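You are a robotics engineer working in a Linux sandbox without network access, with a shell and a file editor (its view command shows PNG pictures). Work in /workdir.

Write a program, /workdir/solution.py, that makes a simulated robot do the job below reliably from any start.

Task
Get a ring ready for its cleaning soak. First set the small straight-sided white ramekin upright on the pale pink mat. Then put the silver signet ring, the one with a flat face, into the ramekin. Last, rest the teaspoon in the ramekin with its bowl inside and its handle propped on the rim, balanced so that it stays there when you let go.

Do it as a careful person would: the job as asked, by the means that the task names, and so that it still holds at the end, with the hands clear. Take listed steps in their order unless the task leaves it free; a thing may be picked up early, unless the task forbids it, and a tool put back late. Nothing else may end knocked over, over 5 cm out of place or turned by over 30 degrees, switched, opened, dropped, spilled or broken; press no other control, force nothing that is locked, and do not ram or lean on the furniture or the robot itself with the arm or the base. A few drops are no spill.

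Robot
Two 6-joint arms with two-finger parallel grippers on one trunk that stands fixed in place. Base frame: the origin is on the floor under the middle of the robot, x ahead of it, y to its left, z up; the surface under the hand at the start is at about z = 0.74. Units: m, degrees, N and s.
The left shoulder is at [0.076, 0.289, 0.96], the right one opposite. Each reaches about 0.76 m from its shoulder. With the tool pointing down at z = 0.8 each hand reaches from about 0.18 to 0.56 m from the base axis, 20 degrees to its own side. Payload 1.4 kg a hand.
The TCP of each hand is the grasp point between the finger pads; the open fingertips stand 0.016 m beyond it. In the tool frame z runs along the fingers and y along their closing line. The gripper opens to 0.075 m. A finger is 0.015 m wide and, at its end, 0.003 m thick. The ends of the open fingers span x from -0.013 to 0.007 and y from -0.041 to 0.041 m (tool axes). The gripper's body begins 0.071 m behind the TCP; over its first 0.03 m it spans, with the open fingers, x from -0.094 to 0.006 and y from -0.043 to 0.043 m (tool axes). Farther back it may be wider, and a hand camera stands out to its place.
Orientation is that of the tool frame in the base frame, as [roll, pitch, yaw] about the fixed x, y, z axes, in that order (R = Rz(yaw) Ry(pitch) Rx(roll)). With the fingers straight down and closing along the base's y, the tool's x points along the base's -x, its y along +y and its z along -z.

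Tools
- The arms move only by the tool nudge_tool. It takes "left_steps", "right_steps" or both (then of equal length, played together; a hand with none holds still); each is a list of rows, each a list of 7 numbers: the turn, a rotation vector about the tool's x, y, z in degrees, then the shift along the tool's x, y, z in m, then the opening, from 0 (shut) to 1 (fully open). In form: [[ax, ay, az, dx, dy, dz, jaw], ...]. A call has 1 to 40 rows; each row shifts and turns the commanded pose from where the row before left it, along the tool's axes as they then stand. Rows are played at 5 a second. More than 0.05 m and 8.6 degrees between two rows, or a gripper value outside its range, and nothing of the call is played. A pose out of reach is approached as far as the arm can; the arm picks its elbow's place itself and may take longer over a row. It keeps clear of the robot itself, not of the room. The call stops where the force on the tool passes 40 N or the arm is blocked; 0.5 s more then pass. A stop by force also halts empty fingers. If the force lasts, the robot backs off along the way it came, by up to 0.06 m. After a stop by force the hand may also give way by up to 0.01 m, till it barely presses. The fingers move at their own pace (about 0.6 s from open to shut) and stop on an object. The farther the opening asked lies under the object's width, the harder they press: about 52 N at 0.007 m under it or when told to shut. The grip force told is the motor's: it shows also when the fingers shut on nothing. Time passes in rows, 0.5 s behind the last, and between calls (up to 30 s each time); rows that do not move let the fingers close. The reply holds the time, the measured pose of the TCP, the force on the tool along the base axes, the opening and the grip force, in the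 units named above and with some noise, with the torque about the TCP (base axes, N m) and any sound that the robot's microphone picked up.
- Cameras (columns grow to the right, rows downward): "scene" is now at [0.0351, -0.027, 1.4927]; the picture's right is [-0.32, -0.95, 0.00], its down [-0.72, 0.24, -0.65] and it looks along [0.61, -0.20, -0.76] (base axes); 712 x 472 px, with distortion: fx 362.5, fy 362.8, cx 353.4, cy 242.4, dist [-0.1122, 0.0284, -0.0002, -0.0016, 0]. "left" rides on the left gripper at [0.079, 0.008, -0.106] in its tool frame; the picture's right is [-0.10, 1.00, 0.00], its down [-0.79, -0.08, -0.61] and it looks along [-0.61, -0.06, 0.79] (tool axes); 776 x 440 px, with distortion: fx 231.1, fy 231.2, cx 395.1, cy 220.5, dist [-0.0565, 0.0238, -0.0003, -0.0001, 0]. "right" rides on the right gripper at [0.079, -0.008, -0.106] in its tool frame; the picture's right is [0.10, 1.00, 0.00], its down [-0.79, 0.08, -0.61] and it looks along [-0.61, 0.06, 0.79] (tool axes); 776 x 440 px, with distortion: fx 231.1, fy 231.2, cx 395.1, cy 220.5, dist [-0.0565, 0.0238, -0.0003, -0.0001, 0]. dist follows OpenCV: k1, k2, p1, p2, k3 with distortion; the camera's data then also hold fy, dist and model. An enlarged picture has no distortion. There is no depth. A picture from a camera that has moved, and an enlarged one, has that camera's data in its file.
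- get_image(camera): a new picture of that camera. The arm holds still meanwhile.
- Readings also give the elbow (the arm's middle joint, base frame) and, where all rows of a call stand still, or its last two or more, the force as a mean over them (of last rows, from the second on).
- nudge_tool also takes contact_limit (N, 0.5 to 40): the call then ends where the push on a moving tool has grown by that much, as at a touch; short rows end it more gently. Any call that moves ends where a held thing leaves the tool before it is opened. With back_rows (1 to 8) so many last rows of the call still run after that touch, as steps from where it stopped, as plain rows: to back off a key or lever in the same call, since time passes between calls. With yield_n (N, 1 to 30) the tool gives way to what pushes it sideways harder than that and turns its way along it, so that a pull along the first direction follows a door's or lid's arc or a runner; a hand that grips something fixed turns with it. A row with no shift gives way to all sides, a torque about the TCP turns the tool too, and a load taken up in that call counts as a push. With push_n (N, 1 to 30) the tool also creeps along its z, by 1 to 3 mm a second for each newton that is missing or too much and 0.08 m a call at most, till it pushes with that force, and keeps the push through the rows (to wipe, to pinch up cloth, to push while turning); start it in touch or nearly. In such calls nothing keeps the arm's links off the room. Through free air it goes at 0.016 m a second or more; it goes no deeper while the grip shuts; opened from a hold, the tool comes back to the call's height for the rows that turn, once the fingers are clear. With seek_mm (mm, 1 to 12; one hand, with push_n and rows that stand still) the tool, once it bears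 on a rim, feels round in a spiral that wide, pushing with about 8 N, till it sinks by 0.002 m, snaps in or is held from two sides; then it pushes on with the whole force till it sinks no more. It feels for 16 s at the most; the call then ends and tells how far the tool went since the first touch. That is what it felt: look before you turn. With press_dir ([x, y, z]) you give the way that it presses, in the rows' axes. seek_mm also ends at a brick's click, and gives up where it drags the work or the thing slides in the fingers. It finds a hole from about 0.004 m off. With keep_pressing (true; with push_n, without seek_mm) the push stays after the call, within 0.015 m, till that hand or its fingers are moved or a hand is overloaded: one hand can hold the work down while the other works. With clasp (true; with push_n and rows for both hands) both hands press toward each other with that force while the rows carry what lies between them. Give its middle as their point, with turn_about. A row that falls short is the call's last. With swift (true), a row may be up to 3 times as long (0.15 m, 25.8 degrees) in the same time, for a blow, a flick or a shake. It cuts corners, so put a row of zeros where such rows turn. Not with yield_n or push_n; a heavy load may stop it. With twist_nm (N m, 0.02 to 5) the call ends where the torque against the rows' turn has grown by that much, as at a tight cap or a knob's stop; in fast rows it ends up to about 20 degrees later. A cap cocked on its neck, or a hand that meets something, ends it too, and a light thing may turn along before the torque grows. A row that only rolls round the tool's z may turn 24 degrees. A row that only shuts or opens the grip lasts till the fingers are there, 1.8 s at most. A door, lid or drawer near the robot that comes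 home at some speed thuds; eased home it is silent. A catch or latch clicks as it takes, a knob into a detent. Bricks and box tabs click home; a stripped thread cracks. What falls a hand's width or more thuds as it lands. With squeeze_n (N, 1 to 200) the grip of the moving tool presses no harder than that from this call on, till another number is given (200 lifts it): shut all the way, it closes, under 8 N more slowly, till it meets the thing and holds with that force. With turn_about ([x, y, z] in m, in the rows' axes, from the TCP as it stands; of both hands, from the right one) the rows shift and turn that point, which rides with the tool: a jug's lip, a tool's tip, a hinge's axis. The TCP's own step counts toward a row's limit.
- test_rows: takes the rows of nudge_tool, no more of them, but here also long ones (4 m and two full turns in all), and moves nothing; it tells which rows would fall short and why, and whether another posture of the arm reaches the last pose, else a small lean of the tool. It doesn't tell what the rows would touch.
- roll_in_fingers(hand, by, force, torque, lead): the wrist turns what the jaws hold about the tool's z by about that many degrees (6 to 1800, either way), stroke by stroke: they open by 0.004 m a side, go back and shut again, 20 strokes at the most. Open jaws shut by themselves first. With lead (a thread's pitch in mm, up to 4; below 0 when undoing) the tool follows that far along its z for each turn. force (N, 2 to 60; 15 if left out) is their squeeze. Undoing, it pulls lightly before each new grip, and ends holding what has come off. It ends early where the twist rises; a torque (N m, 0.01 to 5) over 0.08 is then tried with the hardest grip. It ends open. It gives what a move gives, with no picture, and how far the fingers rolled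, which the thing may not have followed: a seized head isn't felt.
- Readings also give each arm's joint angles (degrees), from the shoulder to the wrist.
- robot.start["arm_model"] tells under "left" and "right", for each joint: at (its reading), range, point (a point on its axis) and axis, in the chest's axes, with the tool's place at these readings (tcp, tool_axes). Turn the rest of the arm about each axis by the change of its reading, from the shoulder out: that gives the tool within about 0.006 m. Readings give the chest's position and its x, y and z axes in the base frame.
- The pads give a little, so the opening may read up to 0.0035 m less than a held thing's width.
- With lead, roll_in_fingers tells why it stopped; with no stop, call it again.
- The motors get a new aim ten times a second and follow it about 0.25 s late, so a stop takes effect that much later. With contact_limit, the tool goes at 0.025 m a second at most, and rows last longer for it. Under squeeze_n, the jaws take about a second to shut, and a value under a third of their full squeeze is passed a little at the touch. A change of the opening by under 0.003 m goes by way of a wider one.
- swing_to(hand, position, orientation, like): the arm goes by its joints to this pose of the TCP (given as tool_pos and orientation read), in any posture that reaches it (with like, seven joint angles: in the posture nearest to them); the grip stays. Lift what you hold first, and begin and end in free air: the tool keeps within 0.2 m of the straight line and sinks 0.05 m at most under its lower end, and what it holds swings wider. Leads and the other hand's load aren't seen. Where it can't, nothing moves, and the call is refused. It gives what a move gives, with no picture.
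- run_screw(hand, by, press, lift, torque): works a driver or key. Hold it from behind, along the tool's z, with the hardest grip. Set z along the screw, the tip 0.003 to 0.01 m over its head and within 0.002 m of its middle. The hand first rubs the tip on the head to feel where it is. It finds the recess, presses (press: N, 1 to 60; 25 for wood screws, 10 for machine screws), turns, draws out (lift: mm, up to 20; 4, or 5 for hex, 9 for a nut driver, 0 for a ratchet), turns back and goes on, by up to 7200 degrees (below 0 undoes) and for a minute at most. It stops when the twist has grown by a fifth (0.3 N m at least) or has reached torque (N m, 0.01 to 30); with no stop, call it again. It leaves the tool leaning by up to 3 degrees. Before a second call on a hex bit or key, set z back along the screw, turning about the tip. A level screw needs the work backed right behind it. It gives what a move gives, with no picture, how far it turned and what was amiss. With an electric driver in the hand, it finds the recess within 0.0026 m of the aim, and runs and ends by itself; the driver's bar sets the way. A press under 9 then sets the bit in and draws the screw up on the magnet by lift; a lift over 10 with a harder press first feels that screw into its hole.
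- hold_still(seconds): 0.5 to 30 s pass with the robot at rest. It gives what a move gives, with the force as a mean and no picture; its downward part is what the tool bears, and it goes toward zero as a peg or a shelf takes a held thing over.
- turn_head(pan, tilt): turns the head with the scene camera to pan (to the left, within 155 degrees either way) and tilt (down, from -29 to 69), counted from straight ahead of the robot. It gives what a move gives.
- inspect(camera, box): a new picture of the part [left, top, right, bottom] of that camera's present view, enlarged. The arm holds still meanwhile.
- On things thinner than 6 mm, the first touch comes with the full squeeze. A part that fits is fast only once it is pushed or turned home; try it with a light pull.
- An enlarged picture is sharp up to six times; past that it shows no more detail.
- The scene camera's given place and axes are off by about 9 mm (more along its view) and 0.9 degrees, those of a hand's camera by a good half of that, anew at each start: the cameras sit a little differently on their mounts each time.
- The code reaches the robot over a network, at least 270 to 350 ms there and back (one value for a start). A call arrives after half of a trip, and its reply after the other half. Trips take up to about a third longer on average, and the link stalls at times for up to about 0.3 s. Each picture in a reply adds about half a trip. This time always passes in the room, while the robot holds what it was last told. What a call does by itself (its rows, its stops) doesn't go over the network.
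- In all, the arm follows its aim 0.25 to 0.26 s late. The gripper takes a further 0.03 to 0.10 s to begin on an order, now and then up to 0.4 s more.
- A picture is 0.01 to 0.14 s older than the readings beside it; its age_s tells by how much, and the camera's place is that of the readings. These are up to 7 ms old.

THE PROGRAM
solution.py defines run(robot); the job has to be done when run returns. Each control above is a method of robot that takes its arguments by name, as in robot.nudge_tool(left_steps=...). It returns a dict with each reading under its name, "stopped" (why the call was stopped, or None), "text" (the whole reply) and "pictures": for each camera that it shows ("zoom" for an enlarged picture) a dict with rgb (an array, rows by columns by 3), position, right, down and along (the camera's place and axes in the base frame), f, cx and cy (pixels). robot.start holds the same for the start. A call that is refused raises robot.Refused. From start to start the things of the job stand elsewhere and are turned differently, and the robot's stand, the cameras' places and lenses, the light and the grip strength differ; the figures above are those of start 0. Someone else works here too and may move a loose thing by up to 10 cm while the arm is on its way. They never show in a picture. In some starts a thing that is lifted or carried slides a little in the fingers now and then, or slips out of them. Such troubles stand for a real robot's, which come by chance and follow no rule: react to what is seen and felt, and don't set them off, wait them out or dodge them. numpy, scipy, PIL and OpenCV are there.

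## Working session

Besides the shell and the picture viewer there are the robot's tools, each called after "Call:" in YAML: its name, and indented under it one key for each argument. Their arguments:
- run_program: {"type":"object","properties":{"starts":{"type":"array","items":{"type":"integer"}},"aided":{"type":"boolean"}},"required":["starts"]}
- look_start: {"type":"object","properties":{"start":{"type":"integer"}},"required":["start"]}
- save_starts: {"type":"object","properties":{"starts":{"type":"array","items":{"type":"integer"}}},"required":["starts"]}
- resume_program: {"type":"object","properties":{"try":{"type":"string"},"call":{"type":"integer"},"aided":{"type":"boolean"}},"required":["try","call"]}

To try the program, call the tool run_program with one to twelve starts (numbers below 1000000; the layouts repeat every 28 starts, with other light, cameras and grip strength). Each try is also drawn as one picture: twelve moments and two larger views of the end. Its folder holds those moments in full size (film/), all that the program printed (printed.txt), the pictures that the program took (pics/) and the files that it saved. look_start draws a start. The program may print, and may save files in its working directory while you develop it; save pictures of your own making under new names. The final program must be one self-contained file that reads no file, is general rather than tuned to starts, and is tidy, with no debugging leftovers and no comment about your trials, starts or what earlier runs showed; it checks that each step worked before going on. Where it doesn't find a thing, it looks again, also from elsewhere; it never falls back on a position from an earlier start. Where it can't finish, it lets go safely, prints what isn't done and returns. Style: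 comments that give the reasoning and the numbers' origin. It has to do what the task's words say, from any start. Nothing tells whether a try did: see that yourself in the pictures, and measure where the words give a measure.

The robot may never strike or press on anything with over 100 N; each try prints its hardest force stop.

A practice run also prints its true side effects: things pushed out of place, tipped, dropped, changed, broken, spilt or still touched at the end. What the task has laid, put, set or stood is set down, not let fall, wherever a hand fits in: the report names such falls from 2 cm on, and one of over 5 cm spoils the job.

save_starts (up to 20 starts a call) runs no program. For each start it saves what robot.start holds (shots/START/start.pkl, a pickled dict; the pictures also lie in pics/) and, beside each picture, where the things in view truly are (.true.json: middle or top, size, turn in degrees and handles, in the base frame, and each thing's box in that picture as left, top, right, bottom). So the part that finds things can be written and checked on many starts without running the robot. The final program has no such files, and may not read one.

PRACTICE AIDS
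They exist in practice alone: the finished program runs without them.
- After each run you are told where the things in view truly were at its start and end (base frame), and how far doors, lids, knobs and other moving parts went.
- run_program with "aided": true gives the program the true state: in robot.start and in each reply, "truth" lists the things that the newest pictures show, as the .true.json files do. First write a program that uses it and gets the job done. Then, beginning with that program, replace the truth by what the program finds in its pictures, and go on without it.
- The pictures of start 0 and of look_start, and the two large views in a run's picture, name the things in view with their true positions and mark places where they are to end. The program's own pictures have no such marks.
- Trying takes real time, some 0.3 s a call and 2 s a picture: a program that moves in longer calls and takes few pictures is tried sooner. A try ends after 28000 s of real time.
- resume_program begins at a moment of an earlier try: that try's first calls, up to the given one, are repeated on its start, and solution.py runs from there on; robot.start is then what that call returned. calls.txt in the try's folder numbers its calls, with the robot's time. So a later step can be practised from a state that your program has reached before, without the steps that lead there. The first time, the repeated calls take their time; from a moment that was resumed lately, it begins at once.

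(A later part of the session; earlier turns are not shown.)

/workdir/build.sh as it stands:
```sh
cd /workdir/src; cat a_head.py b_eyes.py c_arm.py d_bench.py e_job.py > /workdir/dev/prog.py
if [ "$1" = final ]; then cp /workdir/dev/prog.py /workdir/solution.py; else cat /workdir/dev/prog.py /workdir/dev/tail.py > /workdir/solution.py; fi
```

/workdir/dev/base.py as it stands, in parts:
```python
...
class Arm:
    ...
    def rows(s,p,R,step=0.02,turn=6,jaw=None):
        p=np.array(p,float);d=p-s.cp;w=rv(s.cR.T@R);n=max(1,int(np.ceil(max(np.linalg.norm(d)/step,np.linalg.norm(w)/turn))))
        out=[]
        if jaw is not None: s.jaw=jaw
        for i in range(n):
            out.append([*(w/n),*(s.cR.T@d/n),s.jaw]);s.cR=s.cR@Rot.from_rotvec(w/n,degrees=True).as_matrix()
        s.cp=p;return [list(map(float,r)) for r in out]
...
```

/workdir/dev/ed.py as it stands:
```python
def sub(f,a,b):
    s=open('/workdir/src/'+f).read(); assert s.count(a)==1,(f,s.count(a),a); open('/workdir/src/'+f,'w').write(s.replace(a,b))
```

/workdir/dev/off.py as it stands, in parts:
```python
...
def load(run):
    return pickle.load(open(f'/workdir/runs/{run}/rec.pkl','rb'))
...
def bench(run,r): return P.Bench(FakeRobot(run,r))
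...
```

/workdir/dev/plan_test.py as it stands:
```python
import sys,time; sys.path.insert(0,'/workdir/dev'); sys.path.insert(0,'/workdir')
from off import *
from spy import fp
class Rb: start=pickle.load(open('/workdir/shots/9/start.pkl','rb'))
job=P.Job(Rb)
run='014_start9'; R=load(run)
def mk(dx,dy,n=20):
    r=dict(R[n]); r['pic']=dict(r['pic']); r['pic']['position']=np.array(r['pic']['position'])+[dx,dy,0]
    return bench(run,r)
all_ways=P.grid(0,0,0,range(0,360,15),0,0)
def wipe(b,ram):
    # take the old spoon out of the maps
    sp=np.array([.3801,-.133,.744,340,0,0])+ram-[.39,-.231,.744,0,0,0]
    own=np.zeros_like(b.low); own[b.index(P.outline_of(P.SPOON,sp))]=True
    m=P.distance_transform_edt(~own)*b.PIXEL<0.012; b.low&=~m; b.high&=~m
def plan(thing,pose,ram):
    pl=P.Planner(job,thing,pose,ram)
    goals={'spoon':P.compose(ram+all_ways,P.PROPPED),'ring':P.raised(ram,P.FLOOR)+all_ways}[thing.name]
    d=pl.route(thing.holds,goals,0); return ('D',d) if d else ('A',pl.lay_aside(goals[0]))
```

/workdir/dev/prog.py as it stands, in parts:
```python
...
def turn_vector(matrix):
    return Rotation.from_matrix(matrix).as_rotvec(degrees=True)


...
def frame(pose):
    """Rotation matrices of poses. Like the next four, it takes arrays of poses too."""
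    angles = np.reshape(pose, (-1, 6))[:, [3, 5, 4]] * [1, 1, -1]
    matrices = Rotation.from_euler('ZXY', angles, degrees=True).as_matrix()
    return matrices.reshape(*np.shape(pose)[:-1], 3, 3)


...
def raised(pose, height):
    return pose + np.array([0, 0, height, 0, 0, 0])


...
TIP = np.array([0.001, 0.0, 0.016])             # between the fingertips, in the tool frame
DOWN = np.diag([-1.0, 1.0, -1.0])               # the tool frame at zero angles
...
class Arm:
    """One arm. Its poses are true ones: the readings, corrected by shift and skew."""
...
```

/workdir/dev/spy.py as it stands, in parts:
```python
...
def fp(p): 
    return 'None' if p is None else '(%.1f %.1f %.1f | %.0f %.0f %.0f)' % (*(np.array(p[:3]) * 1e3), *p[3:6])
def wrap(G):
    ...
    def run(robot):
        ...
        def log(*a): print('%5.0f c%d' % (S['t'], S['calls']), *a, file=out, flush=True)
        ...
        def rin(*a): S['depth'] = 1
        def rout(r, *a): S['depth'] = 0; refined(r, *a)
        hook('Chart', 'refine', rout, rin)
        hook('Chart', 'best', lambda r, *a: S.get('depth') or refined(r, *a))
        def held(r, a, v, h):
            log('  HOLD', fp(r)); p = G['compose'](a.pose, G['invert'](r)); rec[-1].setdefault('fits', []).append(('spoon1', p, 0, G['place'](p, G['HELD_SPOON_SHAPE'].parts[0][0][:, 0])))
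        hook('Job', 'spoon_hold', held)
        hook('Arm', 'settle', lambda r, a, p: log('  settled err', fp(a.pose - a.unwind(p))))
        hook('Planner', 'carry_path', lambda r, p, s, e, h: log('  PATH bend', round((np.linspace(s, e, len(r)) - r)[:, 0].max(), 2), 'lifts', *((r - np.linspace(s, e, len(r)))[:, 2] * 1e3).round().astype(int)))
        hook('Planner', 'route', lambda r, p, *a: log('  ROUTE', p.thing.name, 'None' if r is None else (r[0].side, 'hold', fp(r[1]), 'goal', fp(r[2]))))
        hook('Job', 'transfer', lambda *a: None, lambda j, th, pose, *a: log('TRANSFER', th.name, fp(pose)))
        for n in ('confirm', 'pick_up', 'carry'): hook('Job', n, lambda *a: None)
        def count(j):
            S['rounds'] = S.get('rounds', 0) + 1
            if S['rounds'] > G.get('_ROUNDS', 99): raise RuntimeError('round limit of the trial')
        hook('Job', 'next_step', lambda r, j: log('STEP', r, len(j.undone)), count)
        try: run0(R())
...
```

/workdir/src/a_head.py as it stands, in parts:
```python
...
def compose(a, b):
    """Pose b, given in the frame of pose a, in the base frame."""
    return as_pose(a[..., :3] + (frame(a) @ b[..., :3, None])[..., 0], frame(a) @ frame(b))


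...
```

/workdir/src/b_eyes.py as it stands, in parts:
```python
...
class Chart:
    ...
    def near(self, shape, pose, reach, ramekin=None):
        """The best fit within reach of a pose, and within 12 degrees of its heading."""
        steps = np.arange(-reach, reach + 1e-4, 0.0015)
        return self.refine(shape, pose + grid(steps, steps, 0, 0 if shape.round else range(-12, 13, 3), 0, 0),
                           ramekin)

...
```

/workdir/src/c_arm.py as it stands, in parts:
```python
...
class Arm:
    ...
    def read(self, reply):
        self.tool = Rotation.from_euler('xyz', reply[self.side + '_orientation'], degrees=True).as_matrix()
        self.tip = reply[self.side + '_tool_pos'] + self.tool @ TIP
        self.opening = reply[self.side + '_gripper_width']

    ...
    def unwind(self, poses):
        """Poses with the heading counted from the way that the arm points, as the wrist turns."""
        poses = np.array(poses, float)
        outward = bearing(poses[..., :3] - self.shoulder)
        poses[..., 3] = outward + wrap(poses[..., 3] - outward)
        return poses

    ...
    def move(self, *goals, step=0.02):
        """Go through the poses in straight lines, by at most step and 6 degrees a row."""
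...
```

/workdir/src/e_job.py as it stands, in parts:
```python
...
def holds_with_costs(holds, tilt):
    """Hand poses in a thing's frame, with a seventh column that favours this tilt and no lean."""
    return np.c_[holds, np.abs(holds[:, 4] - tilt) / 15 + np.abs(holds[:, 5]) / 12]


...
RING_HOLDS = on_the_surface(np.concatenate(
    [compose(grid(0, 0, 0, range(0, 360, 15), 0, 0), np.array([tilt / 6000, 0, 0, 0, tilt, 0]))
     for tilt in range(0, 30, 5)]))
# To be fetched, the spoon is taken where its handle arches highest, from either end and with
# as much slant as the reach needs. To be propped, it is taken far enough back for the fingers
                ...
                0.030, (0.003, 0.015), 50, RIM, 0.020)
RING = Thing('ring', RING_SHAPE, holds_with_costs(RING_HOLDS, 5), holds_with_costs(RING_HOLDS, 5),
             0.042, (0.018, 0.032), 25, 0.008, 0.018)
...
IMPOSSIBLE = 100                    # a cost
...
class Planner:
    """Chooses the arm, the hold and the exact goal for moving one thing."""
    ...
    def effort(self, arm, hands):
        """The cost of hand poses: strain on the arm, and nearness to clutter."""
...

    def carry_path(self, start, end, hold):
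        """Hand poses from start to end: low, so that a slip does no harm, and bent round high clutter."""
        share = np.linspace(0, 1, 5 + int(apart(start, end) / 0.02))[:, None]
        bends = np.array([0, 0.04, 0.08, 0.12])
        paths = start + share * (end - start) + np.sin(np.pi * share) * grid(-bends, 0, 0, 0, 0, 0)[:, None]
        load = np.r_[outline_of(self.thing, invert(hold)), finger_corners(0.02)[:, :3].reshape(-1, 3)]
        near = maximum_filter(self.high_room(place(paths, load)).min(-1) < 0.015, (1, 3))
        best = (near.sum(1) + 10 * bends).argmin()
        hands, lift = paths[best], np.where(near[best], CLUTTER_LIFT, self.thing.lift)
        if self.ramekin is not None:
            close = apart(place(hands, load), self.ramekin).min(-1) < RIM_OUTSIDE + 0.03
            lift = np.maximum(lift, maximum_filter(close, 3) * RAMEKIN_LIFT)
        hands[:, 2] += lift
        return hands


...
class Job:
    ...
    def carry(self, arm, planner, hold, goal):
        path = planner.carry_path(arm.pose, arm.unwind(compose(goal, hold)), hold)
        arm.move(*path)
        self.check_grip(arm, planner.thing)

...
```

```bash
cd /workdir; cat dev/prog.py > solution.py; cat >> solution.py <<'E'

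def run(robot):
    arm=Arm(robot,'left')
    def test(poses,jaw):
        last=arm.aim; rows=[]
        for p in poses:
            tip,tool=p[:3],frame(p)@DOWN
            rows.append(np.r_[turn_vector(last[1].T@tool),(tip-tool@TIP-last[0]+last[1]@TIP)@last[1],jaw].tolist()); last=(tip,tool)
        return robot.test_rows(left_steps=rows)['text']
    first=True
    for h,t,l in ((90,0,0),(-90,0,0),(90,0,6),(90,0,-6),(75,0,0),(105,5,0),(0,0,0),(0,-15,0),(0,-25,0),(135,20,0)):
        res=''
        for x in (0.26,0.24,0.23,0.22,0.21,0.20):
            p=np.array([x,0.336,0.745,h,t,l])
            s=test([np.array([.289,.334,.95,h/2,0,0])]+[raised(p,d) for d in (0.175,0.12,0.09,0.06,0.03,0.0)],0.56)
            bad='short' in s and 'none' not in s.lower()
            if first or (x==0.20 and h in (90,0) and t==0 and l==0): print(s[:420]); first=False
            res+=' %.2f:%s'%(x,'body' if 'body' in s else 'X' if 'short by' in s else 'ok')
        print(h,t,l,res)
E
```

```text
(no output)
```

Call:
run_program:
  starts: [6]
  aided: true

```text
start 6: the program ran to its end; ended at 22 s after 60 calls; force stops 0; side effects: none; picture: runs/015_start6/film.png
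truly, at the start (base frame, m): bead dish middle [0.219, 0.201, 0.763], turned 152.0 degrees; pink bead mat middle [0.414, 0.064, 0.742], turned 133.0 degrees; silver signet ring middle [0.224, 0.336, 0.748], turned -143.0 degrees; bead spoon middle [0.342, 0.564, 0.747], turned -137.0 degrees; short ruler middle [0.344, 0.01, 0.745], turned 133.0 degrees; blue bead mat middle [0.134, 0.301, 0.742], turned 134.0 degrees; far bead box lid middle [0.487, 0.402, 0.778], turned to -0.0 degrees (shut 0.0, open 115.0); long ruler middle [0.107, 0.275, 0.745], turned 140.0 degrees; silver loop earring middle [0.537, -0.038, 1.122], turned 135.0 degrees; far bead box middle [0.487, 0.403, 0.758], turned 135.0 degrees; silver disc earring middle [0.55, -0.099, 1.134], turned 135.0 degrees; wire script pendant middle [0.564, -0.117, 1.108], turned 135.0 degrees; purple bracelet middle [0.166, 0.654, 0.852], turned 135.0 degrees; beaded tassel earring middle [0.567, -0.155, 0.832], turned 135.0 degrees; branch earring stand middle [0.543, -0.145, 0.966], turned 135.0 degrees; bracelet arm middle [0.184, 0.636, 0.81], turned 135.0 degrees
truly, at the end (base frame, m): bead dish middle [0.219, 0.201, 0.763], turned 152.0 degrees; pink bead mat middle [0.414, 0.064, 0.742], turned 133.0 degrees; silver signet ring middle [0.224, 0.336, 0.748], turned -143.0 degrees; bead spoon middle [0.342, 0.564, 0.747], turned -137.0 degrees; short ruler middle [0.344, 0.01, 0.745], turned 133.0 degrees; blue bead mat middle [0.134, 0.301, 0.742], turned 134.0 degrees; far bead box lid middle [0.487, 0.402, 0.778], turned to -0.0 degrees (shut 0.0, open 115.0); long ruler middle [0.107, 0.275, 0.745], turned 140.0 degrees; silver loop earring middle [0.537, -0.038, 1.122], turned 135.0 degrees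; far bead box middle [0.487, 0.403, 0.758], turned 135.0 degrees; silver disc earring middle [0.55, -0.099, 1.134], turned 135.0 degrees; wire script pendant middle [0.564, -0.117, 1.108], turned 135.0 degrees; purple bracelet middle [0.166, 0.654, 0.852], turned 135.0 degrees; beaded tassel earring middle [0.567, -0.155, 0.832], turned 135.0 degrees; branch earring stand middle [0.543, -0.145, 0.966], turned 135.0 degrees; bracelet arm middle [0.184, 0.636, 0.81], turned 135.0 degrees
truly, parts that move: far bead box lid turns from 0 (shut) to 115 (open) degrees: -0 at the start, -0 to -0 on the way, -0 at the end
every row is in reach
left hand would fall short: row 4, 5, 6, 7 (row 4: the arm would meet the robot's body; short by 0.025 m and 0.0 degrees; no clear posture reaches the last pose from here; it does with the tool turned by [0.0, 30.0, 0.0] degrees about the base axes)
90 0 0  0.26:ok 0.24:ok 0.23:ok 0.22:body 0.21:body 0.20:body
-90 0 0  0.26:ok 0.24:ok 0.23:ok 0.22:body 0.21:body 0.20:body
90 0 6  0.26:ok 0.24:ok 0.23:ok 0.22:body 0.21:body 0.20:body
90 0 -6  0.26:ok 0.24:ok 0.23:body 0.22:body 0.21:body 0.20:body
75 0 0  0.26:ok 0.24:ok 0.23:ok 0.22:body 0.21:body 0.20:body
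105 5 0  0.26:ok 0.24:body 0.23:body 0.22:body 0.21:body 0.20:body
left hand would fall short: row 3, 4, 5, 6, 7 (row 3: the arm would meet the robot's body; short by 0.015 m and 0.0 degrees; no clear posture reaches the last pose from here; it does with the tool turned by [-11.0, 11.0, 0.0] degrees about the base axes)
0 0 0  0.26:ok 0.24:ok 0.23:ok 0.22:ok 0.21:body 0.20:body
0 -15 0  0.26:ok 0.24:ok 0.23:ok 0.22:ok 0.21:ok 0.20:ok
0 -25 0  0.26:ok 0.24:ok 0.23:ok 0.22:ok 0.21:ok 0.20:ok
135 20 0  0.26:X 0.24:X 0.23:X 0.22:X 0.21:X 0.20:X
```

```bash
cd /workdir; python3 - <<'E'
import sys; sys.path.insert(0,'dev')
from ed import sub
sub('e_job.py',"""     for tilt in range(0, 30, 5)]))
""","""     for tilt in range(-35, 30, 5)]))
""")
sub('e_job.py',"holds_with_costs(RING_HOLDS, 5), holds_with_costs(RING_HOLDS, 5),","holds_with_costs(RING_HOLDS[RING_HOLDS[:, 4] > -1], 5), holds_with_costs(RING_HOLDS, 5),")
sub('e_job.py',"    def carry_path(self, start, end, hold):\n        \"\"\"Hand poses from start to end: low","    def carry_path(self, arm, hold, goal):\n        \"\"\"Hand poses on the way to the goal: low")
sub('e_job.py',"        share = np.linspace(0, 1, 5 + int(apart","        start, end = arm.pose, arm.unwind(compose(goal, hold))\n        share = np.linspace(0, 1, 5 + int(apart")
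sub('e_job.py',"        best = (near.sum(1) + 10 * bends).argmin()\n","        barred = self.effort(arm, raised(paths, 0.03)) >= IMPOSSIBLE\n        best = (near.sum(1) + 10 * barred.sum(1) + 20 * bends).argmin()\n")
sub('e_job.py',"""        path = planner.carry_path(arm.pose, arm.unwind(compose(goal, hold)), hold)
        arm.move(*path)
""","""        arm.move(*planner.carry_path(arm, hold, goal))
""")
s=open('dev/spy.py').read()
s=s.replace("lambda r, p, s, e, h: log('  PATH bend', round((np.linspace(s, e, len(r)) - r)[:, 0].max(), 2), 'lifts', *((r - np.linspace(s, e, len(r)))[:, 2] * 1e3).round().astype(int)))","lambda r, *a: log('  PATH bend', round((np.linspace(r[0], r[-1], len(r)) - r)[:, 0].max(), 2), 'z', *(r[:, 2] * 1e3 - 744).round().astype(int)))")
open('dev/spy.py','w').write(s)
E
bash build.sh; cat > /tmp/t.py <<'E'
import sys; sys.path.insert(0,'/workdir/dev')
from plan_test import *
R6=load('014_start6'); job.bench=b=bench('014_start6',R6[0]); ram=np.array([.392,.094,.744,0,0,0])
pose=np.array([.222,.356,.744,0,0,0])
k,(a,h,g)=plan(P.RING,pose,ram); print(k,a.side,fp(h),fp(g))
k,(a,h,g)=plan(P.SPOON,P.compose(np.array([.34,.584,.74,43,0,0]),np.array([-.046,0,0,0,0,0])),ram); print(k,a.side,fp(h),fp(g))
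print(P.Planner(job,P.SPOON,pose,ram).carry_path(a,h,g)[:3])
E
python3 /tmp/t.py
```

```text
A left (-5.6 -1.5 2.9 | 15 -35 0) (332.0 174.0 744.0 | 20 0 0)
D left (64.0 0.0 -0.0 | 0 0 0) (387.7 96.5 756.0 | -30 19 0)
[[ 0.299   0.1461  1.0008 -0.      0.     -0.5   ]
 [ 0.3108  0.1394  0.986  -2.5     1.5833 -0.4583]
 [ 0.3225  0.1328  0.9711 -5.      3.1667 -0.4167]]
```

Call:
run_program:
  starts: [6,5,21,9,24,3]
  aided: true

```text
start 6: the program ran to its end; ended at 266 s after 155 calls; force stops 0; side effects: none; picture: runs/016_start6/film.png
truly, at the start (base frame, m): bead dish middle [0.219, 0.201, 0.763], turned 152.0 degrees; pink bead mat middle [0.414, 0.064, 0.742], turned 133.0 degrees; silver signet ring middle [0.224, 0.336, 0.748], turned -143.0 degrees; bead spoon middle [0.342, 0.564, 0.747], turned -137.0 degrees; short ruler middle [0.344, 0.01, 0.745], turned 133.0 degrees; blue bead mat middle [0.134, 0.301, 0.742], turned 134.0 degrees; far bead box lid middle [0.487, 0.402, 0.778], turned to -0.0 degrees (shut 0.0, open 115.0); long ruler middle [0.107, 0.275, 0.745], turned 140.0 degrees; silver loop earring middle [0.537, -0.038, 1.122], turned 135.0 degrees; far bead box middle [0.487, 0.403, 0.758], turned 135.0 degrees; silver disc earring middle [0.55, -0.099, 1.134], turned 135.0 degrees; wire script pendant middle [0.564, -0.117, 1.108], turned 135.0 degrees; purple bracelet middle [0.166, 0.654, 0.852], turned 135.0 degrees; beaded tassel earring middle [0.567, -0.155, 0.832], turned 135.0 degrees; branch earring stand middle [0.543, -0.145, 0.966], turned 135.0 degrees; bracelet arm middle [0.184, 0.636, 0.81], turned 135.0 degrees
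truly, at the end (base frame, m): bead dish middle [0.395, 0.076, 0.761], turned -159.0 degrees; pink bead mat middle [0.414, 0.064, 0.742], turned 134.0 degrees; silver signet ring middle [0.393, 0.077, 0.756], turned -174.0 degrees; bead spoon middle [0.342, 0.564, 0.747], turned -137.0 degrees; white bead middle [0.443, 0.47, 0.748], turned -174.0 degrees; white bead middle [0.45, 0.477, 0.748], turned 83.0 degrees; white bead middle [0.45, 0.463, 0.748], turned -33.0 degrees; white bead middle [0.457, 0.47, 0.748], turned 46.0 degrees; white bead middle [0.465, 0.477, 0.748], turned 10.0 degrees; white bead middle [0.464, 0.463, 0.748], turned -167.0 degrees; white bead middle [0.471, 0.47, 0.748], turned 15.0 degrees; white bead middle [0.471, 0.457, 0.748], turned 77.0 degrees; navy blue bead middle [0.359, 0.386, 0.748], turned 25.0 degrees; navy blue bead middle [0.374, 0.387, 0.748], turned -25.0 degrees; navy blue bead middle [0.352, 0.379, 0.748], turned 67.0 degrees; green bead middle [0.457, 0.42, 0.749], turned 161.0 degrees
truly, parts that move: far bead box lid turns from 0 (shut) to 115 (open) degrees: -0 at the start, -0 to -0 on the way, -0 at the end; rear top drawer slides from 0 (shut) to 305 (open) mm: 0 at the start, 0 to 0 on the way, 0 at the end; near bead box lid turns from 0 (shut) to 115 (open) degrees: -0 at the start, -0 to -0 on the way, -0 at the end
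Looking again, as the ramekin is not where it was.
Looking again, as the ramekin is not where it was.
Looking again, as the spoon is not where it was.
Looking again, as the spoon is not where it was.
Looking again, as the spoon is not where it was.
Looking again, as the spoon is not where it was.
Looking again, as the spoon is not where it was.
CRASH Traceback (most recent call last):
  File "/workdir/dev/spy.py", line 80, in run
    try: run0(R())
         ~~~~^^^^^
  File "solution.py", line 1074, in run
    if job.next_step():
       ~~~~~~~~~~~~~^^
  File "/workdir/dev/spy.py", line 35, in g
    if before: before(*a, **k)
               ~~~~~~^^^^^^^^^
  File "/workdir/dev/spy.py", line 78, in count
    if S['rounds'] > G.get('_ROUNDS', 99): raise RuntimeError('round limit of the trial')
                                           ^^^^^^^^^^^^^^^^^^^^^^^^^^^^^^^^^^^^^^^^^^^^^^
RuntimeError: round limit of the trial

start 5: the program ran to its end; ended at 305 s after 194 calls; force stops 0; side effects: none; picture: runs/016_start5/film.png
truly, at the start (base frame, m): bead dish middle [0.46, -0.035, 0.761], turned -166.0 degrees; pink bead mat middle [0.438, -0.298, 0.742], turned 88.0 degrees; silver signet ring middle [0.423, 0.105, 0.748], turned 56.0 degrees; bead spoon middle [0.659, 0.081, 0.747], turned -81.0 degrees; short ruler middle [0.35, -0.286, 0.745], turned 88.0 degrees; long ruler middle [0.37, 0.068, 0.745], turned 95.0 degrees; blue bead mat middle [0.408, 0.068, 0.742], turned 89.0 degrees; spring bead stopper middle [0.467, 0.15, 0.749], turned 90.0 degrees; spring bead stopper middle [0.467, 0.21, 0.749], turned 90.0 degrees; silver loop earring middle [0.453, -0.457, 1.122], turned 90.0 degrees; silver disc earring middle [0.419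, -0.509, 1.134], turned 90.0 degrees; wire script pendant middle [0.416, -0.531, 1.108], turned 90.0 degrees; beaded tassel earring middle [0.391, -0.561, 0.832], turned 90.0 degrees; branch earring stand middle [0.382, -0.537, 0.966], turned 90.0 degrees; rear top drawer middle [0.426, -0.399, 0.609], slid to 0.0 (shut 0.0, open 0.305); purple bracelet middle [0.68, 0.295, 0.852], turned 90.0 degrees
truly, at the end (base frame, m): bead dish middle [0.442, -0.268, 0.761], turned 179.0 degrees; pink bead mat middle [0.438, -0.298, 0.742], turned 88.0 degrees; silver signet ring middle [0.437, -0.269, 0.756], turned 9.0 degrees; bead spoon middle [0.664, 0.078, 0.747], turned -97.0 degrees; short ruler middle [0.35, -0.286, 0.745], turned 88.0 degrees; branch earring stand middle [0.382, -0.537, 0.966], turned 90.0 degrees; beaded tassel earring middle [0.391, -0.561, 0.832], turned 90.0 degrees; rear top drawer middle [0.426, -0.399, 0.609], slid to 0.0 (shut 0.0, open 0.305); silver loop earring middle [0.453, -0.457, 1.122], turned 90.0 degrees; wire script pendant middle [0.416, -0.531, 1.108], turned 90.0 degrees; silver disc earring middle [0.419, -0.509, 1.134], turned 90.0 degrees; square acrylic riser middle [0.483, -0.683, 0.785], turned 66.0 degrees; low acrylic riser middle [0.642, -0.6, 0.778], turned 90.0 degrees; stepped linen easel middle [0.629, -0.582, 0.971], turned 60.0 degrees; square shouldered easel middle [0.481, -0.682, 1.0], turned 66.0 degrees; silver link middle [0.623, -0.534, 1.075], turned to 0.0 degrees (shut 0.0, open 75.0)
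truly, parts that move: rear top drawer slides from 0 (shut) to 305 (open) mm: 0 at the start, 0 to 0 on the way, 0 at the end; silver link turns from 0 (shut) to 75 (open) degrees: 0 at the start, 0 to 0 on the way, 0 at the end; silver link turns from 0 (shut) to 75 (open) degrees: -0.1 at the start, -0.1 to -0.1 on the way, -0.1 at the end; far bead box lid turns from 0 (shut) to 115 (open) degrees: -0 at the start, -0 to -0 on the way, -0 at the end; silver link turns from 0 (shut) to 75 (open) degrees: -0 at the start, -0 to -0 on the way, -0 at the end; near bead box lid turns from 0 (shut) to 115 (open) degrees: -0 at the start, -0 to -0 on the way, -0 at the end; red link turns from 0 (shut) to 75 (open) degrees: 0 at the start, 0 to 0 on the way, 0 at the end; silver link turns from 0 (shut) to 75 (open) degrees: 0 at the start, 0 to 0 on the way, 0 at the end
Looking again, as the spoon is not in the fingers.
Looking again, as the spoon is not to be seen.
Looking again, as no arm can get at the spoon.
Looking again, as the spoon is not where it was.
Looking again, as the spoon is not where it was.
Looking again, as the spoon is not where it was.
Looking again, as the spoon is not to be seen.
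Looking again, as the spoon is not where it was.
CRASH Traceback (most recent call last):
  File "/workdir/dev/spy.py", line 80, in run
    try: run0(R())
         ~~~~^^^^^
  File "solution.py", line 1074, in run
    if job.next_step():
       ~~~~~~~~~~~~~^^
  File "/workdir/dev/spy.py", line 35, in g
    if before: before(*a, **k)
               ~~~~~~^^^^^^^^^
  File "/workdir/dev/spy.py", line 78, in count
    if S['rounds'] > G.get('_ROUNDS', 99): raise RuntimeError('round limit of the trial')
                                           ^^^^^^^^^^^^^^^^^^^^^^^^^^^^^^^^^^^^^^^^^^^^^^
RuntimeError: round limit of the trial

start 21: the program ran to its end; ended at 174 s after 100 calls; force stops 0; side effects: none; picture: runs/016_start21/film.png
truly, at the start (base frame, m): bead dish middle [0.393, 0.045, 0.763], turned -17.0 degrees; pink bead mat middle [0.438, -0.248, 0.742], turned 89.0 degrees; silver signet ring middle [0.478, 0.043, 0.748], turned 165.0 degrees; bead spoon middle [0.618, 0.135, 0.747], turned 95.0 degrees; long ruler middle [0.37, 0.118, 0.745], turned 95.0 degrees; blue bead mat middle [0.408, 0.118, 0.742], turned 89.0 degrees; short ruler middle [0.35, -0.235, 0.745], turned 88.0 degrees; spring bead stopper middle [0.467, 0.2, 0.749], turned 90.0 degrees; spring bead stopper middle [0.467, 0.26, 0.749], turned 90.0 degrees; silver disc earring middle [0.419, -0.459, 1.134], turned 90.0 degrees; wire script pendant middle [0.416, -0.481, 1.108], turned 90.0 degrees; purple bracelet middle [0.68, 0.345, 0.852], turned 90.0 degrees; beaded tassel earring middle [0.392, -0.511, 0.832], turned 90.0 degrees
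truly, at the end (base frame, m): bead dish middle [0.44, -0.229, 0.761], turned -62.0 degrees; pink bead mat middle [0.438, -0.248, 0.742], turned 89.0 degrees; silver signet ring middle [0.435, -0.231, 0.756], turned 152.0 degrees; bead spoon middle [0.476, -0.221, 0.778], turned -165.0 degrees; short ruler middle [0.35, -0.235, 0.745], turned 88.0 degrees; silver loop earring middle [0.453, -0.406, 1.122], turned 90.0 degrees; silver disc earring middle [0.419, -0.459, 1.134], turned 90.0 degrees; wire script pendant middle [0.416, -0.481, 1.108], turned 90.0 degrees; branch earring stand middle [0.382, -0.486, 0.966], turned 90.0 degrees; beaded tassel earring middle [0.392, -0.511, 0.832], turned 90.0 degrees; spring bead stopper middle [0.466, 0.26, 0.749], turned 90.0 degrees; long ruler middle [0.37, 0.118, 0.745], turned 95.0 degrees
truly, parts that move: rear top drawer slides from 0 (shut) to 305 (open) mm: 0 at the start, 0 to 0 on the way, 0 at the end
Done: the ramekin is on the pink mat, with the ring in it and the spoon propped on its rim.

start 9: the program ran to its end; ended at 175 s after 104 calls; force stops 0; side effects: none; picture: runs/016_start9/film.png
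truly, at the start (base frame, m): bead dish middle [0.425, -0.019, 0.761], turned 25.0 degrees; pink bead mat middle [0.388, -0.248, 0.742], turned 89.0 degrees; silver signet ring middle [0.379, 0.1, 0.748], turned -44.0 degrees; bead spoon middle [0.588, 0.096, 0.747], turned 160.0 degrees; long ruler middle [0.32, 0.118, 0.745], turned 95.0 degrees; blue bead mat middle [0.358, 0.118, 0.742], turned 89.0 degrees; spring bead stopper middle [0.417, 0.2, 0.749], turned 90.0 degrees; spring bead stopper middle [0.417, 0.26, 0.749], turned 90.0 degrees; short ruler middle [0.3, -0.235, 0.745], turned 88.0 degrees; silver loop earring middle [0.403, -0.406, 1.122], turned 90.0 degrees; purple bracelet middle [0.63, 0.345, 0.852], turned 90.0 degrees; silver disc earring middle [0.369, -0.459, 1.134], turned 90.0 degrees; wire script pendant middle [0.366, -0.481, 1.108], turned 90.0 degrees; bracelet arm middle [0.63, 0.32, 0.81], turned 90.0 degrees
truly, at the end (base frame, m): bead dish middle [0.39, -0.228, 0.761], turned 12.0 degrees; pink bead mat middle [0.388, -0.248, 0.742], turned 89.0 degrees; silver signet ring middle [0.388, -0.227, 0.756], turned -90.0 degrees; bead spoon middle [0.428, -0.22, 0.778], turned -164.0 degrees; short ruler middle [0.3, -0.235, 0.745], turned 88.0 degrees; silver loop earring middle [0.403, -0.406, 1.122], turned 90.0 degrees; silver disc earring middle [0.369, -0.459, 1.134], turned 90.0 degrees; wire script pendant middle [0.366, -0.481, 1.108], turned 90.0 degrees; beaded tassel earring middle [0.342, -0.511, 0.832], turned 90.0 degrees; branch earring stand middle [0.332, -0.486, 0.966], turned 90.0 degrees; spring bead stopper middle [0.417, 0.26, 0.749], turned 90.0 degrees; long ruler middle [0.32, 0.118, 0.745], turned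 95.0 degrees; rear top drawer middle [0.377, -0.349, 0.609], slid to 0.0 (shut 0.0, open 0.305); measuring jug middle [0.46, 0.59, 0.812], turned 30.0 degrees; spring bead stopper middle [0.417, 0.2, 0.749], turned 90.0 degrees; blue bead mat middle [0.358, 0.118, 0.742], turned 89.0 degrees
truly, parts that move: rear top drawer slides from 0 (shut) to 305 (open) mm: 0 at the start, 0 to 0 on the way, 0 at the end; far bead box lid turns from 0 (shut) to 115 (open) degrees: -0 at the start, -0 to -0 on the way, -0 at the end; near bead box lid turns from 0 (shut) to 115 (open) degrees: -0 at the start, -0 to -0 on the way, -0 at the end; silver link turns from 0 (shut) to 75 (open) degrees: -0.1 at the start, -0.1 to -0.1 on the way, -0.1 at the end; silver link turns from 0 (shut) to 75 (open) degrees: 0 at the start, 0 to 0 on the way, 0 at the end
Done: the ramekin is on the pink mat, with the ring in it and the spoon propped on its rim.

start 24: the program ran to its end; ended at 129 s after 74 calls; force stops 0; side effects: none; picture: runs/016_start24/film.png
truly, at the start (base frame, m): bead dish middle [0.419, 0.051, 0.761], turned 3.0 degrees; pink bead mat middle [0.388, -0.198, 0.742], turned 88.0 degrees; silver signet ring middle [0.378, 0.16, 0.748], turned -116.0 degrees; bead spoon middle [0.577, 0.232, 0.747], turned 162.0 degrees; long ruler middle [0.32, 0.168, 0.745], turned 95.0 degrees; blue bead mat middle [0.358, 0.168, 0.742], turned 89.0 degrees; spring bead stopper middle [0.417, 0.25, 0.749], turned 90.0 degrees; short ruler middle [0.3, -0.186, 0.745], turned 88.0 degrees; spring bead stopper middle [0.417, 0.31, 0.749], turned 90.0 degrees; silver loop earring middle [0.403, -0.357, 1.122], turned 90.0 degrees; purple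 bracelet middle [0.63, 0.395, 0.852], turned 90.0 degrees; bracelet arm middle [0.63, 0.37, 0.81], turned 90.0 degrees; silver disc earring middle [0.369, -0.409, 1.134], turned 90.0 degrees; wire script pendant middle [0.366, -0.431, 1.108], turned 90.0 degrees; beaded tassel earring middle [0.341, -0.461, 0.832], turned 90.0 degrees; far bead box lid middle [0.679, -0.01, 0.778], turned to -0.0 degrees (shut 0.0, open 115.0)
truly, at the end (base frame, m): bead dish middle [0.389, -0.178, 0.761], turned -14.0 degrees; pink bead mat middle [0.388, -0.198, 0.742], turned 88.0 degrees; silver signet ring middle [0.385, -0.181, 0.756], turned -162.0 degrees; bead spoon middle [0.41, -0.209, 0.779], turned 115.0 degrees; short ruler middle [0.3, -0.186, 0.745], turned 88.0 degrees; silver loop earring middle [0.403, -0.357, 1.122], turned 90.0 degrees; wire script pendant middle [0.366, -0.431, 1.108], turned 90.0 degrees; silver disc earring middle [0.369, -0.409, 1.134], turned 90.0 degrees; beaded tassel earring middle [0.341, -0.461, 0.832], turned 90.0 degrees; branch earring stand middle [0.332, -0.437, 0.966], turned 90.0 degrees; long ruler middle [0.32, 0.168, 0.745], turned 95.0 degrees; spring bead stopper middle [0.417, 0.31, 0.749], turned 90.0 degrees; red link middle [0.41, -0.541, 1.14], turned to 0.0 degrees (shut 0.0, open 75.0); red link middle [0.435, -0.525, 1.134], turned to 0.0 degrees (shut 0.0, open 75.0); blue bead mat middle [0.358, 0.168, 0.742], turned 89.0 degrees; spring bead stopper middle [0.417, 0.25, 0.749], turned 90.0 degrees
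truly, parts that move: far bead box lid turns from 0 (shut) to 115 (open) degrees: -0 at the start, -0 to -0 on the way, -0 at the end; rear top drawer slides from 0 (shut) to 305 (open) mm: 0 at the start, 0 to 0 on the way, 0 at the end; red link turns from 0 (shut) to 75 (open) degrees: 0 at the start, 0 to 0 on the way, 0 at the end; red link turns from 0 (shut) to 75 (open) degrees: 0 at the start, 0 to 0 on the way, 0 at the end
Looking again, as the left arm stopped (out of reach).
Done: the ramekin is on the pink mat, with the ring in it and the spoon propped on its rim.

start 3: the program ran to its end; ended at 205 s after 121 calls; force stops 1, the hardest at 40 N; side effects: none; picture: runs/016_start3/film.png
truly, at the start (base frame, m): bead dish middle [0.343, 0.054, 0.763], turned -61.0 degrees; pink bead mat middle [0.388, -0.248, 0.742], turned 89.0 degrees; silver signet ring middle [0.385, 0.119, 0.748], turned -108.0 degrees; bead spoon middle [0.591, 0.106, 0.747], turned -15.0 degrees; long ruler middle [0.32, 0.118, 0.745], turned 95.0 degrees; blue bead mat middle [0.358, 0.118, 0.742], turned 89.0 degrees; spring bead stopper middle [0.417, 0.2, 0.749], turned 90.0 degrees; short ruler middle [0.3, -0.235, 0.745], turned 88.0 degrees; spring bead stopper middle [0.417, 0.26, 0.749], turned 90.0 degrees; silver loop earring middle [0.403, -0.406, 1.122], turned 90.0 degrees; silver disc earring middle [0.369, -0.459, 1.134], turned 90.0 degrees; purple bracelet middle [0.63, 0.345, 0.852], turned 90.0 degrees; far bead box lid middle [0.679, -0.06, 0.778], turned to -0.0 degrees (shut 0.0, open 115.0); wire script pendant middle [0.366, -0.481, 1.108], turned 90.0 degrees; far bead box middle [0.679, -0.059, 0.758], turned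 90.0 degrees; bracelet arm middle [0.63, 0.32, 0.81], turned 90.0 degrees
truly, at the end (base frame, m): bead dish middle [0.389, -0.227, 0.761], turned -101.0 degrees; pink bead mat middle [0.388, -0.249, 0.742], turned 88.0 degrees; silver signet ring middle [0.378, -0.232, 0.756], turned -147.0 degrees; bead spoon middle [0.428, -0.219, 0.779], turned -168.0 degrees; short ruler middle [0.301, -0.237, 0.745], turned 88.0 degrees; silver loop earring middle [0.403, -0.406, 1.122], turned 90.0 degrees; silver disc earring middle [0.369, -0.459, 1.134], turned 90.0 degrees; wire script pendant middle [0.366, -0.481, 1.108], turned 90.0 degrees; beaded tassel earring middle [0.342, -0.511, 0.832], turned 90.0 degrees; branch earring stand middle [0.332, -0.486, 0.966], turned 90.0 degrees; spring bead stopper middle [0.417, 0.26, 0.749], turned 90.0 degrees; long ruler middle [0.32, 0.118, 0.745], turned 95.0 degrees; measuring jug middle [0.46, 0.59, 0.812], turned 30.0 degrees; rear top drawer middle [0.377, -0.349, 0.609], slid to 0.0 (shut 0.0, open 0.305); spring bead stopper middle [0.417, 0.2, 0.749], turned 90.0 degrees; blue bead mat middle [0.358, 0.118, 0.742], turned 89.0 degrees
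truly, parts that move: far bead box lid turns from 0 (shut) to 115 (open) degrees: -0 at the start, -0 to -0 on the way, -0 at the end; rear top drawer slides from 0 (shut) to 305 (open) mm: 0 at the start, 0 to 0 on the way, 0 at the end
Looking again, as the right arm stopped (stopped in row 1 (right hand): the force on the tool passed its limit at 40 N (the readings are from after the stop); the commanded pose is now the measured one).
Looking again, as the spoon is not where it was.
Done: the ramekin is on the pink mat, with the ring in it and the spoon propped on its rim.
```

```bash
cd /workdir; cat > dev/lg.sh <<'E'
# usage: lg.sh run from-regex count
grep -v "  pic \|anywhere\|fit spoon2 0.[0-2]" /workdir/runs/$1/out.txt | cut -c1-135 | awk "/$2/{f=1} f" | head -$3
E
grep -n "SETBACK" runs/016_start3/out.txt | cut -c1-100; grep -v "  pic \|anywhere" runs/016_start3/out.txt | grep -B22 -A12 "force on the tool passed" | cut -c1-135 | head -44
```

```text
39:   37 c23   SETBACK in grip the right arm stopped (stopped in row 1 (right hand): the force on th
118:  102 c65   SETBACK in confirm the spoon is not where it was
    8 c5 TRANSFER ramekin (366.1 50.0 744.0 | 0 0 0)
    8 c5   ROUTE ramekin ('right', 'hold', '(23.3 -23.3 14.0 | 45 20 0)', 'goal', '(411.4 -231.0 744.0 | 315 0 0)')
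   13 c6   move right (314.3 -44.1 919.8 | 45 10 0) err (-1.4 2.4 -0.2 | -0 -0 0) F [-3.5, -6.0, -1.4] w 0.0747
   15 c7   move right (389.7 25.6 826.9 | 45 20 -0) err (0.3 -1.1 -2.1 | -0 -0 -0) F [-5.1, -6.3, 0.7] w 0.0747
   15 c8   locate right 186 shift [23.1  0.7  2.3] skew [-0.5 -2.  -0.1]
   15 c8   fit ramekin 0.67 (368.1 52.0 744.0 | 0 0 0)
   17 c9   grip 0.03 -> 0.0295 (389.1 25.7 828.1 | 45 20 0)
   19 c10   move right (390.8 28.5 792.1 | 45 20 -0) err (-0.6 -0.2 -1.9 | 0 -0 -0) F [-1.8, -0.7, 2.5] w 0.0295
   19 c11   fit ramekin 0.66 (366.3 53.0 744.0 | 0 0 0)
   22 c12   move right (388.4 29.1 757.8 | 45 20 -0) err (-1.2 -0.5 -0.2 | 0 -0 -0) F [0.0, 0.1, 2.5] w 0.0295
   23 c13       TRUE ramekin (0.342, 0.055, 0.763) -59.0 2
   23 c13   grip 0 -> 0.0065 (388.4 29.9 757.3 | 45 20 0)
   23 c13   PATH bend 0.0 z 33 33 33 33 33 33 34 34 34 34 34 34 34 34 34 34 34 34 34
   28 c14       TRUE ramekin (0.388, -0.226, 0.762) -102.0 1
   28 c14   move right (411.2 -261.0 776.6 | 0 20 0) err (-0.2 2.9 -1.4 | 0 0 0) F [4.0, 1.3, -1.2] w 0.0041
   28 c15   locate right 115 shift [23.9  0.8  3.8] skew [-1.1 -1.8 -0.3]
   30 c16       TRUE ramekin (0.388, -0.227, 0.762) -102.0 0
   30 c16   move right (411.9 -261.7 775.8 | 0 20 1) err (0.4 2.3 11.8 | 0 -0 1) F [-2.4, 2.2, 14.7] w 0.0041
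   33 c19   settled err (1.0 1.9 17.4 | 1 0 2)
   34 c20       TRUE ramekin (0.388, -0.227, 0.762) -102.0 1
   36 c22   touched (411.3 -262.5 771.5 | 1 20 2) err (-0.2 1.5 13.5 | 1 0 2) F [-10.8, 1.1, 32.9]
   37 c23       TRUE ramekin (0.389, -0.227, 0.761) -101.0 0
   37 c23   TEXT stopped in row 1 (right hand): the force on the tool passed its limit at 40 N (the readings are from after the stop); 
   37 c23   SETBACK in grip the right arm stopped (stopped in row 1 (right hand): the force on the tool passed its limit at 40 N (the r
   39 c24   move right (410.9 -263.5 815.8 | 1 20 2) err (-3.1 0.0 -3.2 | 0 -0 -0) F [0.4, -1.3, -2.6] w 0.0302
   41 c25   move right (405.5 -262.4 917.4 | 1 10 1) err (-5.4 1.1 -2.6 | 0 -0 -0) F [-5.3, -1.5, -1.9] w 0.0302
   44 c26   move right (175.7 -255.6 952.3 | 20 0 -0) err (-1.9 1.8 -2.7 | 0 0 -0) F [4.3, -1.1, 3.9] w 0.021
   44 c27 BENCH 335 (381.3 113.1 744.0 | 89 0 0) (411.5 -253.4 744.0 | 88 0 0)
   44 c28   fit ramekin 0.58 (411.0 -232.6 744.0 | 0 0 0)
   44 c29   fit spoon2 0.08 (414.9 -232.7 756.0 | -105 19 0)
   44 c29   fit spoon2 0.14 (415.9 -216.2 788.0 | 120 -22 0)
   44 c29   fit ring 0.16 (422.3 -227.1 752.0 | 0 0 0)
   44 c30   fit ring 0.70 (406.9 112.3 744.0 | 0 0 0)
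   44 c30 TRANSFER ring (406.9 112.3 744.0 | 0 0 0)
   44 c30   ROUTE ring ('right', 'hold', '(2.4 2.4 2.1 | 45 20 0)', 'goal', '(411.0 -232.6 752.0 | 330 0 0)')
   51 c31   move right (305.5 -8.3 915.6 | 45 10 -0) err (1.0 1.5 -4.4 | -0 0 -0) F [-4.3, -7.4, -2.4] w 0.0751
```

```bash
cd /workdir; grep "pic .* \(left\|right\)\|locate\|fit ramekin\|ROUTE\|SETBACK\|TRANSFER\|fit spoon2 0.[3-9]\|fit ring 0.[3-9]" runs/016_start6/out.txt | cut -c1-125 | head -75
```

```text
    9 c4   locate left 218 shift [-2.8 20.6  0.4] skew [ 2.3  3.4 -0.6]
    9 c4   locate right 252 shift [-1.8 18.5 -3.6] skew [-0.3  0.4 -3.4]
    9 c5   fit ramekin 0.82 (216.4 220.8 744.0 | 0 0 0)
    9 c5 TRANSFER ramekin (216.4 220.8 744.0 | 0 0 0)
    9 c5   ROUTE ramekin ('right', 'hold', '(33.0 -0.0 14.0 | 90 20 0)', 'goal', '(391.5 94.1 744.0 | 315 0 0)')
   17 c8   pic 2 right 
   17 c8   locate right 112 shift [ -2.2  19.8 -18.1] skew [-0.6 -0.1 -3.3]
   17 c8   fit ramekin 0.43 (224.6 221.3 744.0 | 0 0 0)
   21 c11   pic 3 right 
   21 c11   fit ramekin 0.37 (225.6 221.1 744.0 | 0 0 0)
   21 c11   SETBACK in confirm the ramekin is not where it was
   29 c16   fit ramekin 0.85 (216.6 221.1 744.0 | 0 0 0)
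   29 c16 TRANSFER ramekin (216.6 221.1 744.0 | 0 0 0)
   29 c16   ROUTE ramekin ('right', 'hold', '(31.9 8.5 14.0 | 105 20 0)', 'goal', '(391.3 94.7 744.0 | 300 0 0)')
   39 c19   pic 6 right 
   39 c19   locate right 102 shift [ -3.8  20.4 -19.1] skew [-1.3 -0.4 -3.4]
   39 c19   fit ramekin 0.47 (224.9 223.3 744.0 | 0 0 0)
   42 c22   pic 7 right 
   42 c22   fit ramekin 0.31 (227.9 223.8 744.0 | 0 0 0)
   42 c22   SETBACK in confirm the ramekin is not where it was
   52 c27   fit ramekin 0.84 (216.9 221.3 744.0 | 0 0 0)
   52 c27 TRANSFER ramekin (216.9 221.3 744.0 | 0 0 0)
   52 c27   ROUTE ramekin ('left', 'hold', '(31.9 8.5 14.0 | -75 20 0)', 'goal', '(391.6 94.6 744.0 | 45 0 0)')
   61 c30   pic 10 left 
   61 c30   locate left 182 shift [-2.4 28.9 -4.9] skew [4.1 1.4 0.3]
   61 c30   fit ramekin 0.58 (215.4 218.3 744.0 | 0 0 0)
   65 c33   pic 11 left 
   65 c33   fit ramekin 0.61 (213.6 217.1 744.0 | 0 0 0)
   73 c37   pic 12 left 
   73 c37   locate left 107 shift [-0.4 30.5 -3.5] skew [4.7 1.7 0.6]
   89 c48   fit ramekin 0.67 (391.1 93.5 744.0 | 0 0 0)
   89 c50   fit ring 0.78 (221.5 355.3 744.0 | 0 0 0)
   89 c50 TRANSFER ring (221.5 355.3 744.0 | 0 0 0)
   89 c50   ROUTE ring None
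   89 c50   ROUTE ring ('left', 'hold', '(-1.3 -4.8 2.5 | 75 -30 0)', 'goal', '(251.1 253.5 744.0 | 280 0 0)')
   98 c53   pic 17 left 
   98 c53   locate left 123 shift [ 3.9  5.6 -1.5] skew [ 2.1  4.1 -0.8]
   98 c53   fit ring 0.62 (225.8 352.5 744.0 | 0 0 0)
  102 c56   pic 18 left 
  102 c56   fit ring 0.64 (225.3 351.0 744.0 | 0 0 0)
  113 c63   pic 19 left 
  113 c63   locate left 79 shift [ 3.1 16.2 -6.3] skew [ 2.6  4.1 -2.5]
  130 c75   fit ramekin 0.66 (390.9 93.5 744.0 | 0 0 0)
  130 c77   fit ring 0.70 (248.4 260.3 744.0 | 0 0 0)
  130 c77 TRANSFER ring (248.4 260.3 744.0 | 0 0 0)
  130 c77   ROUTE ring ('left', 'hold', '(0.9 -3.2 2.1 | -75 20 0)', 'goal', '(390.9 93.5 752.0 | 45 0 0)')
  142 c80   pic 24 left 
  142 c80   locate left 189 shift [-3.7 26.4 -4.9] skew [3.6 2.  0.3]
  142 c80   fit ring 0.56 (251.4 265.3 744.0 | 0 0 0)
  146 c83   pic 25 left 
  146 c83   fit ring 0.60 (251.1 265.6 744.0 | 0 0 0)
  156 c89   pic 26 left 
  156 c89   locate left 110 shift [ 0.8 31.2 -4. ] skew [4.7 1.5 0.7]
  156 c89   fit ramekin 0.57 (390.9 95.0 744.0 | 0 0 0)
  170 c97   fit ramekin 0.70 (391.7 94.8 744.0 | 0 0 0)
  170 c98   fit ring 0.55 (386.4 94.6 752.0 | 0 0 0)
  170 c101   fit spoon2 0.55 (252.4 -81.1 740.0 | 320 0 0)
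  170 c101 TRANSFER spoon (252.4 -81.1 740.0 | 320 0 0)
  170 c101   ROUTE spoon ('left', 'hold', '(64.0 0.0 0.5 | 0 5 0)', 'goal', '(387.3 97.3 756.0 | -30 19 0)')
  184 c104   pic 33 left 
  184 c104   locate left 72 shift [ 5.5 36.2 -4.8] skew [ 4.9 -1.2 -0.1]
  184 c104   SETBACK in confirm the spoon is not where it was
  194 c109   fit ramekin 0.69 (392.0 95.3 744.0 | 0 0 0)
  194 c110   fit ring 0.56 (387.0 95.0 752.0 | 0 0 0)
  194 c121   fit spoon2 0.71 (304.4 552.3 740.0 | 43 0 0)
  194 c121 TRANSFER spoon (304.4 552.3 740.0 | 43 0 0)
  194 c121   ROUTE spoon ('left', 'hold', '(64.0 0.0 -0.0 | 0 0 0)', 'goal', '(387.6 97.8 756.0 | -30 19 0)')
  215 c124   pic 48 left 
  215 c124   locate left 0 shift [ 5.5 36.2 -4.8] skew [ 4.9 -1.2 -0.1]
  215 c124   SETBACK in confirm the spoon is not where it was
  221 c129   fit ramekin 0.69 (391.7 94.9 744.0 | 0 0 0)
  221 c130   fit ring 0.56 (386.7 94.7 752.0 | 0 0 0)
  221 c131   fit spoon2 0.72 (304.8 551.8 740.0 | 43 0 0)
  221 c131 TRANSFER spoon (304.8 551.8 740.0 | 43 0 0)
  221 c131   ROUTE spoon ('left', 'hold', '(64.0 0.0 1.0 | 0 10 0)', 'goal', '(387.4 97.4 756.0 | -30 19 0)')
```

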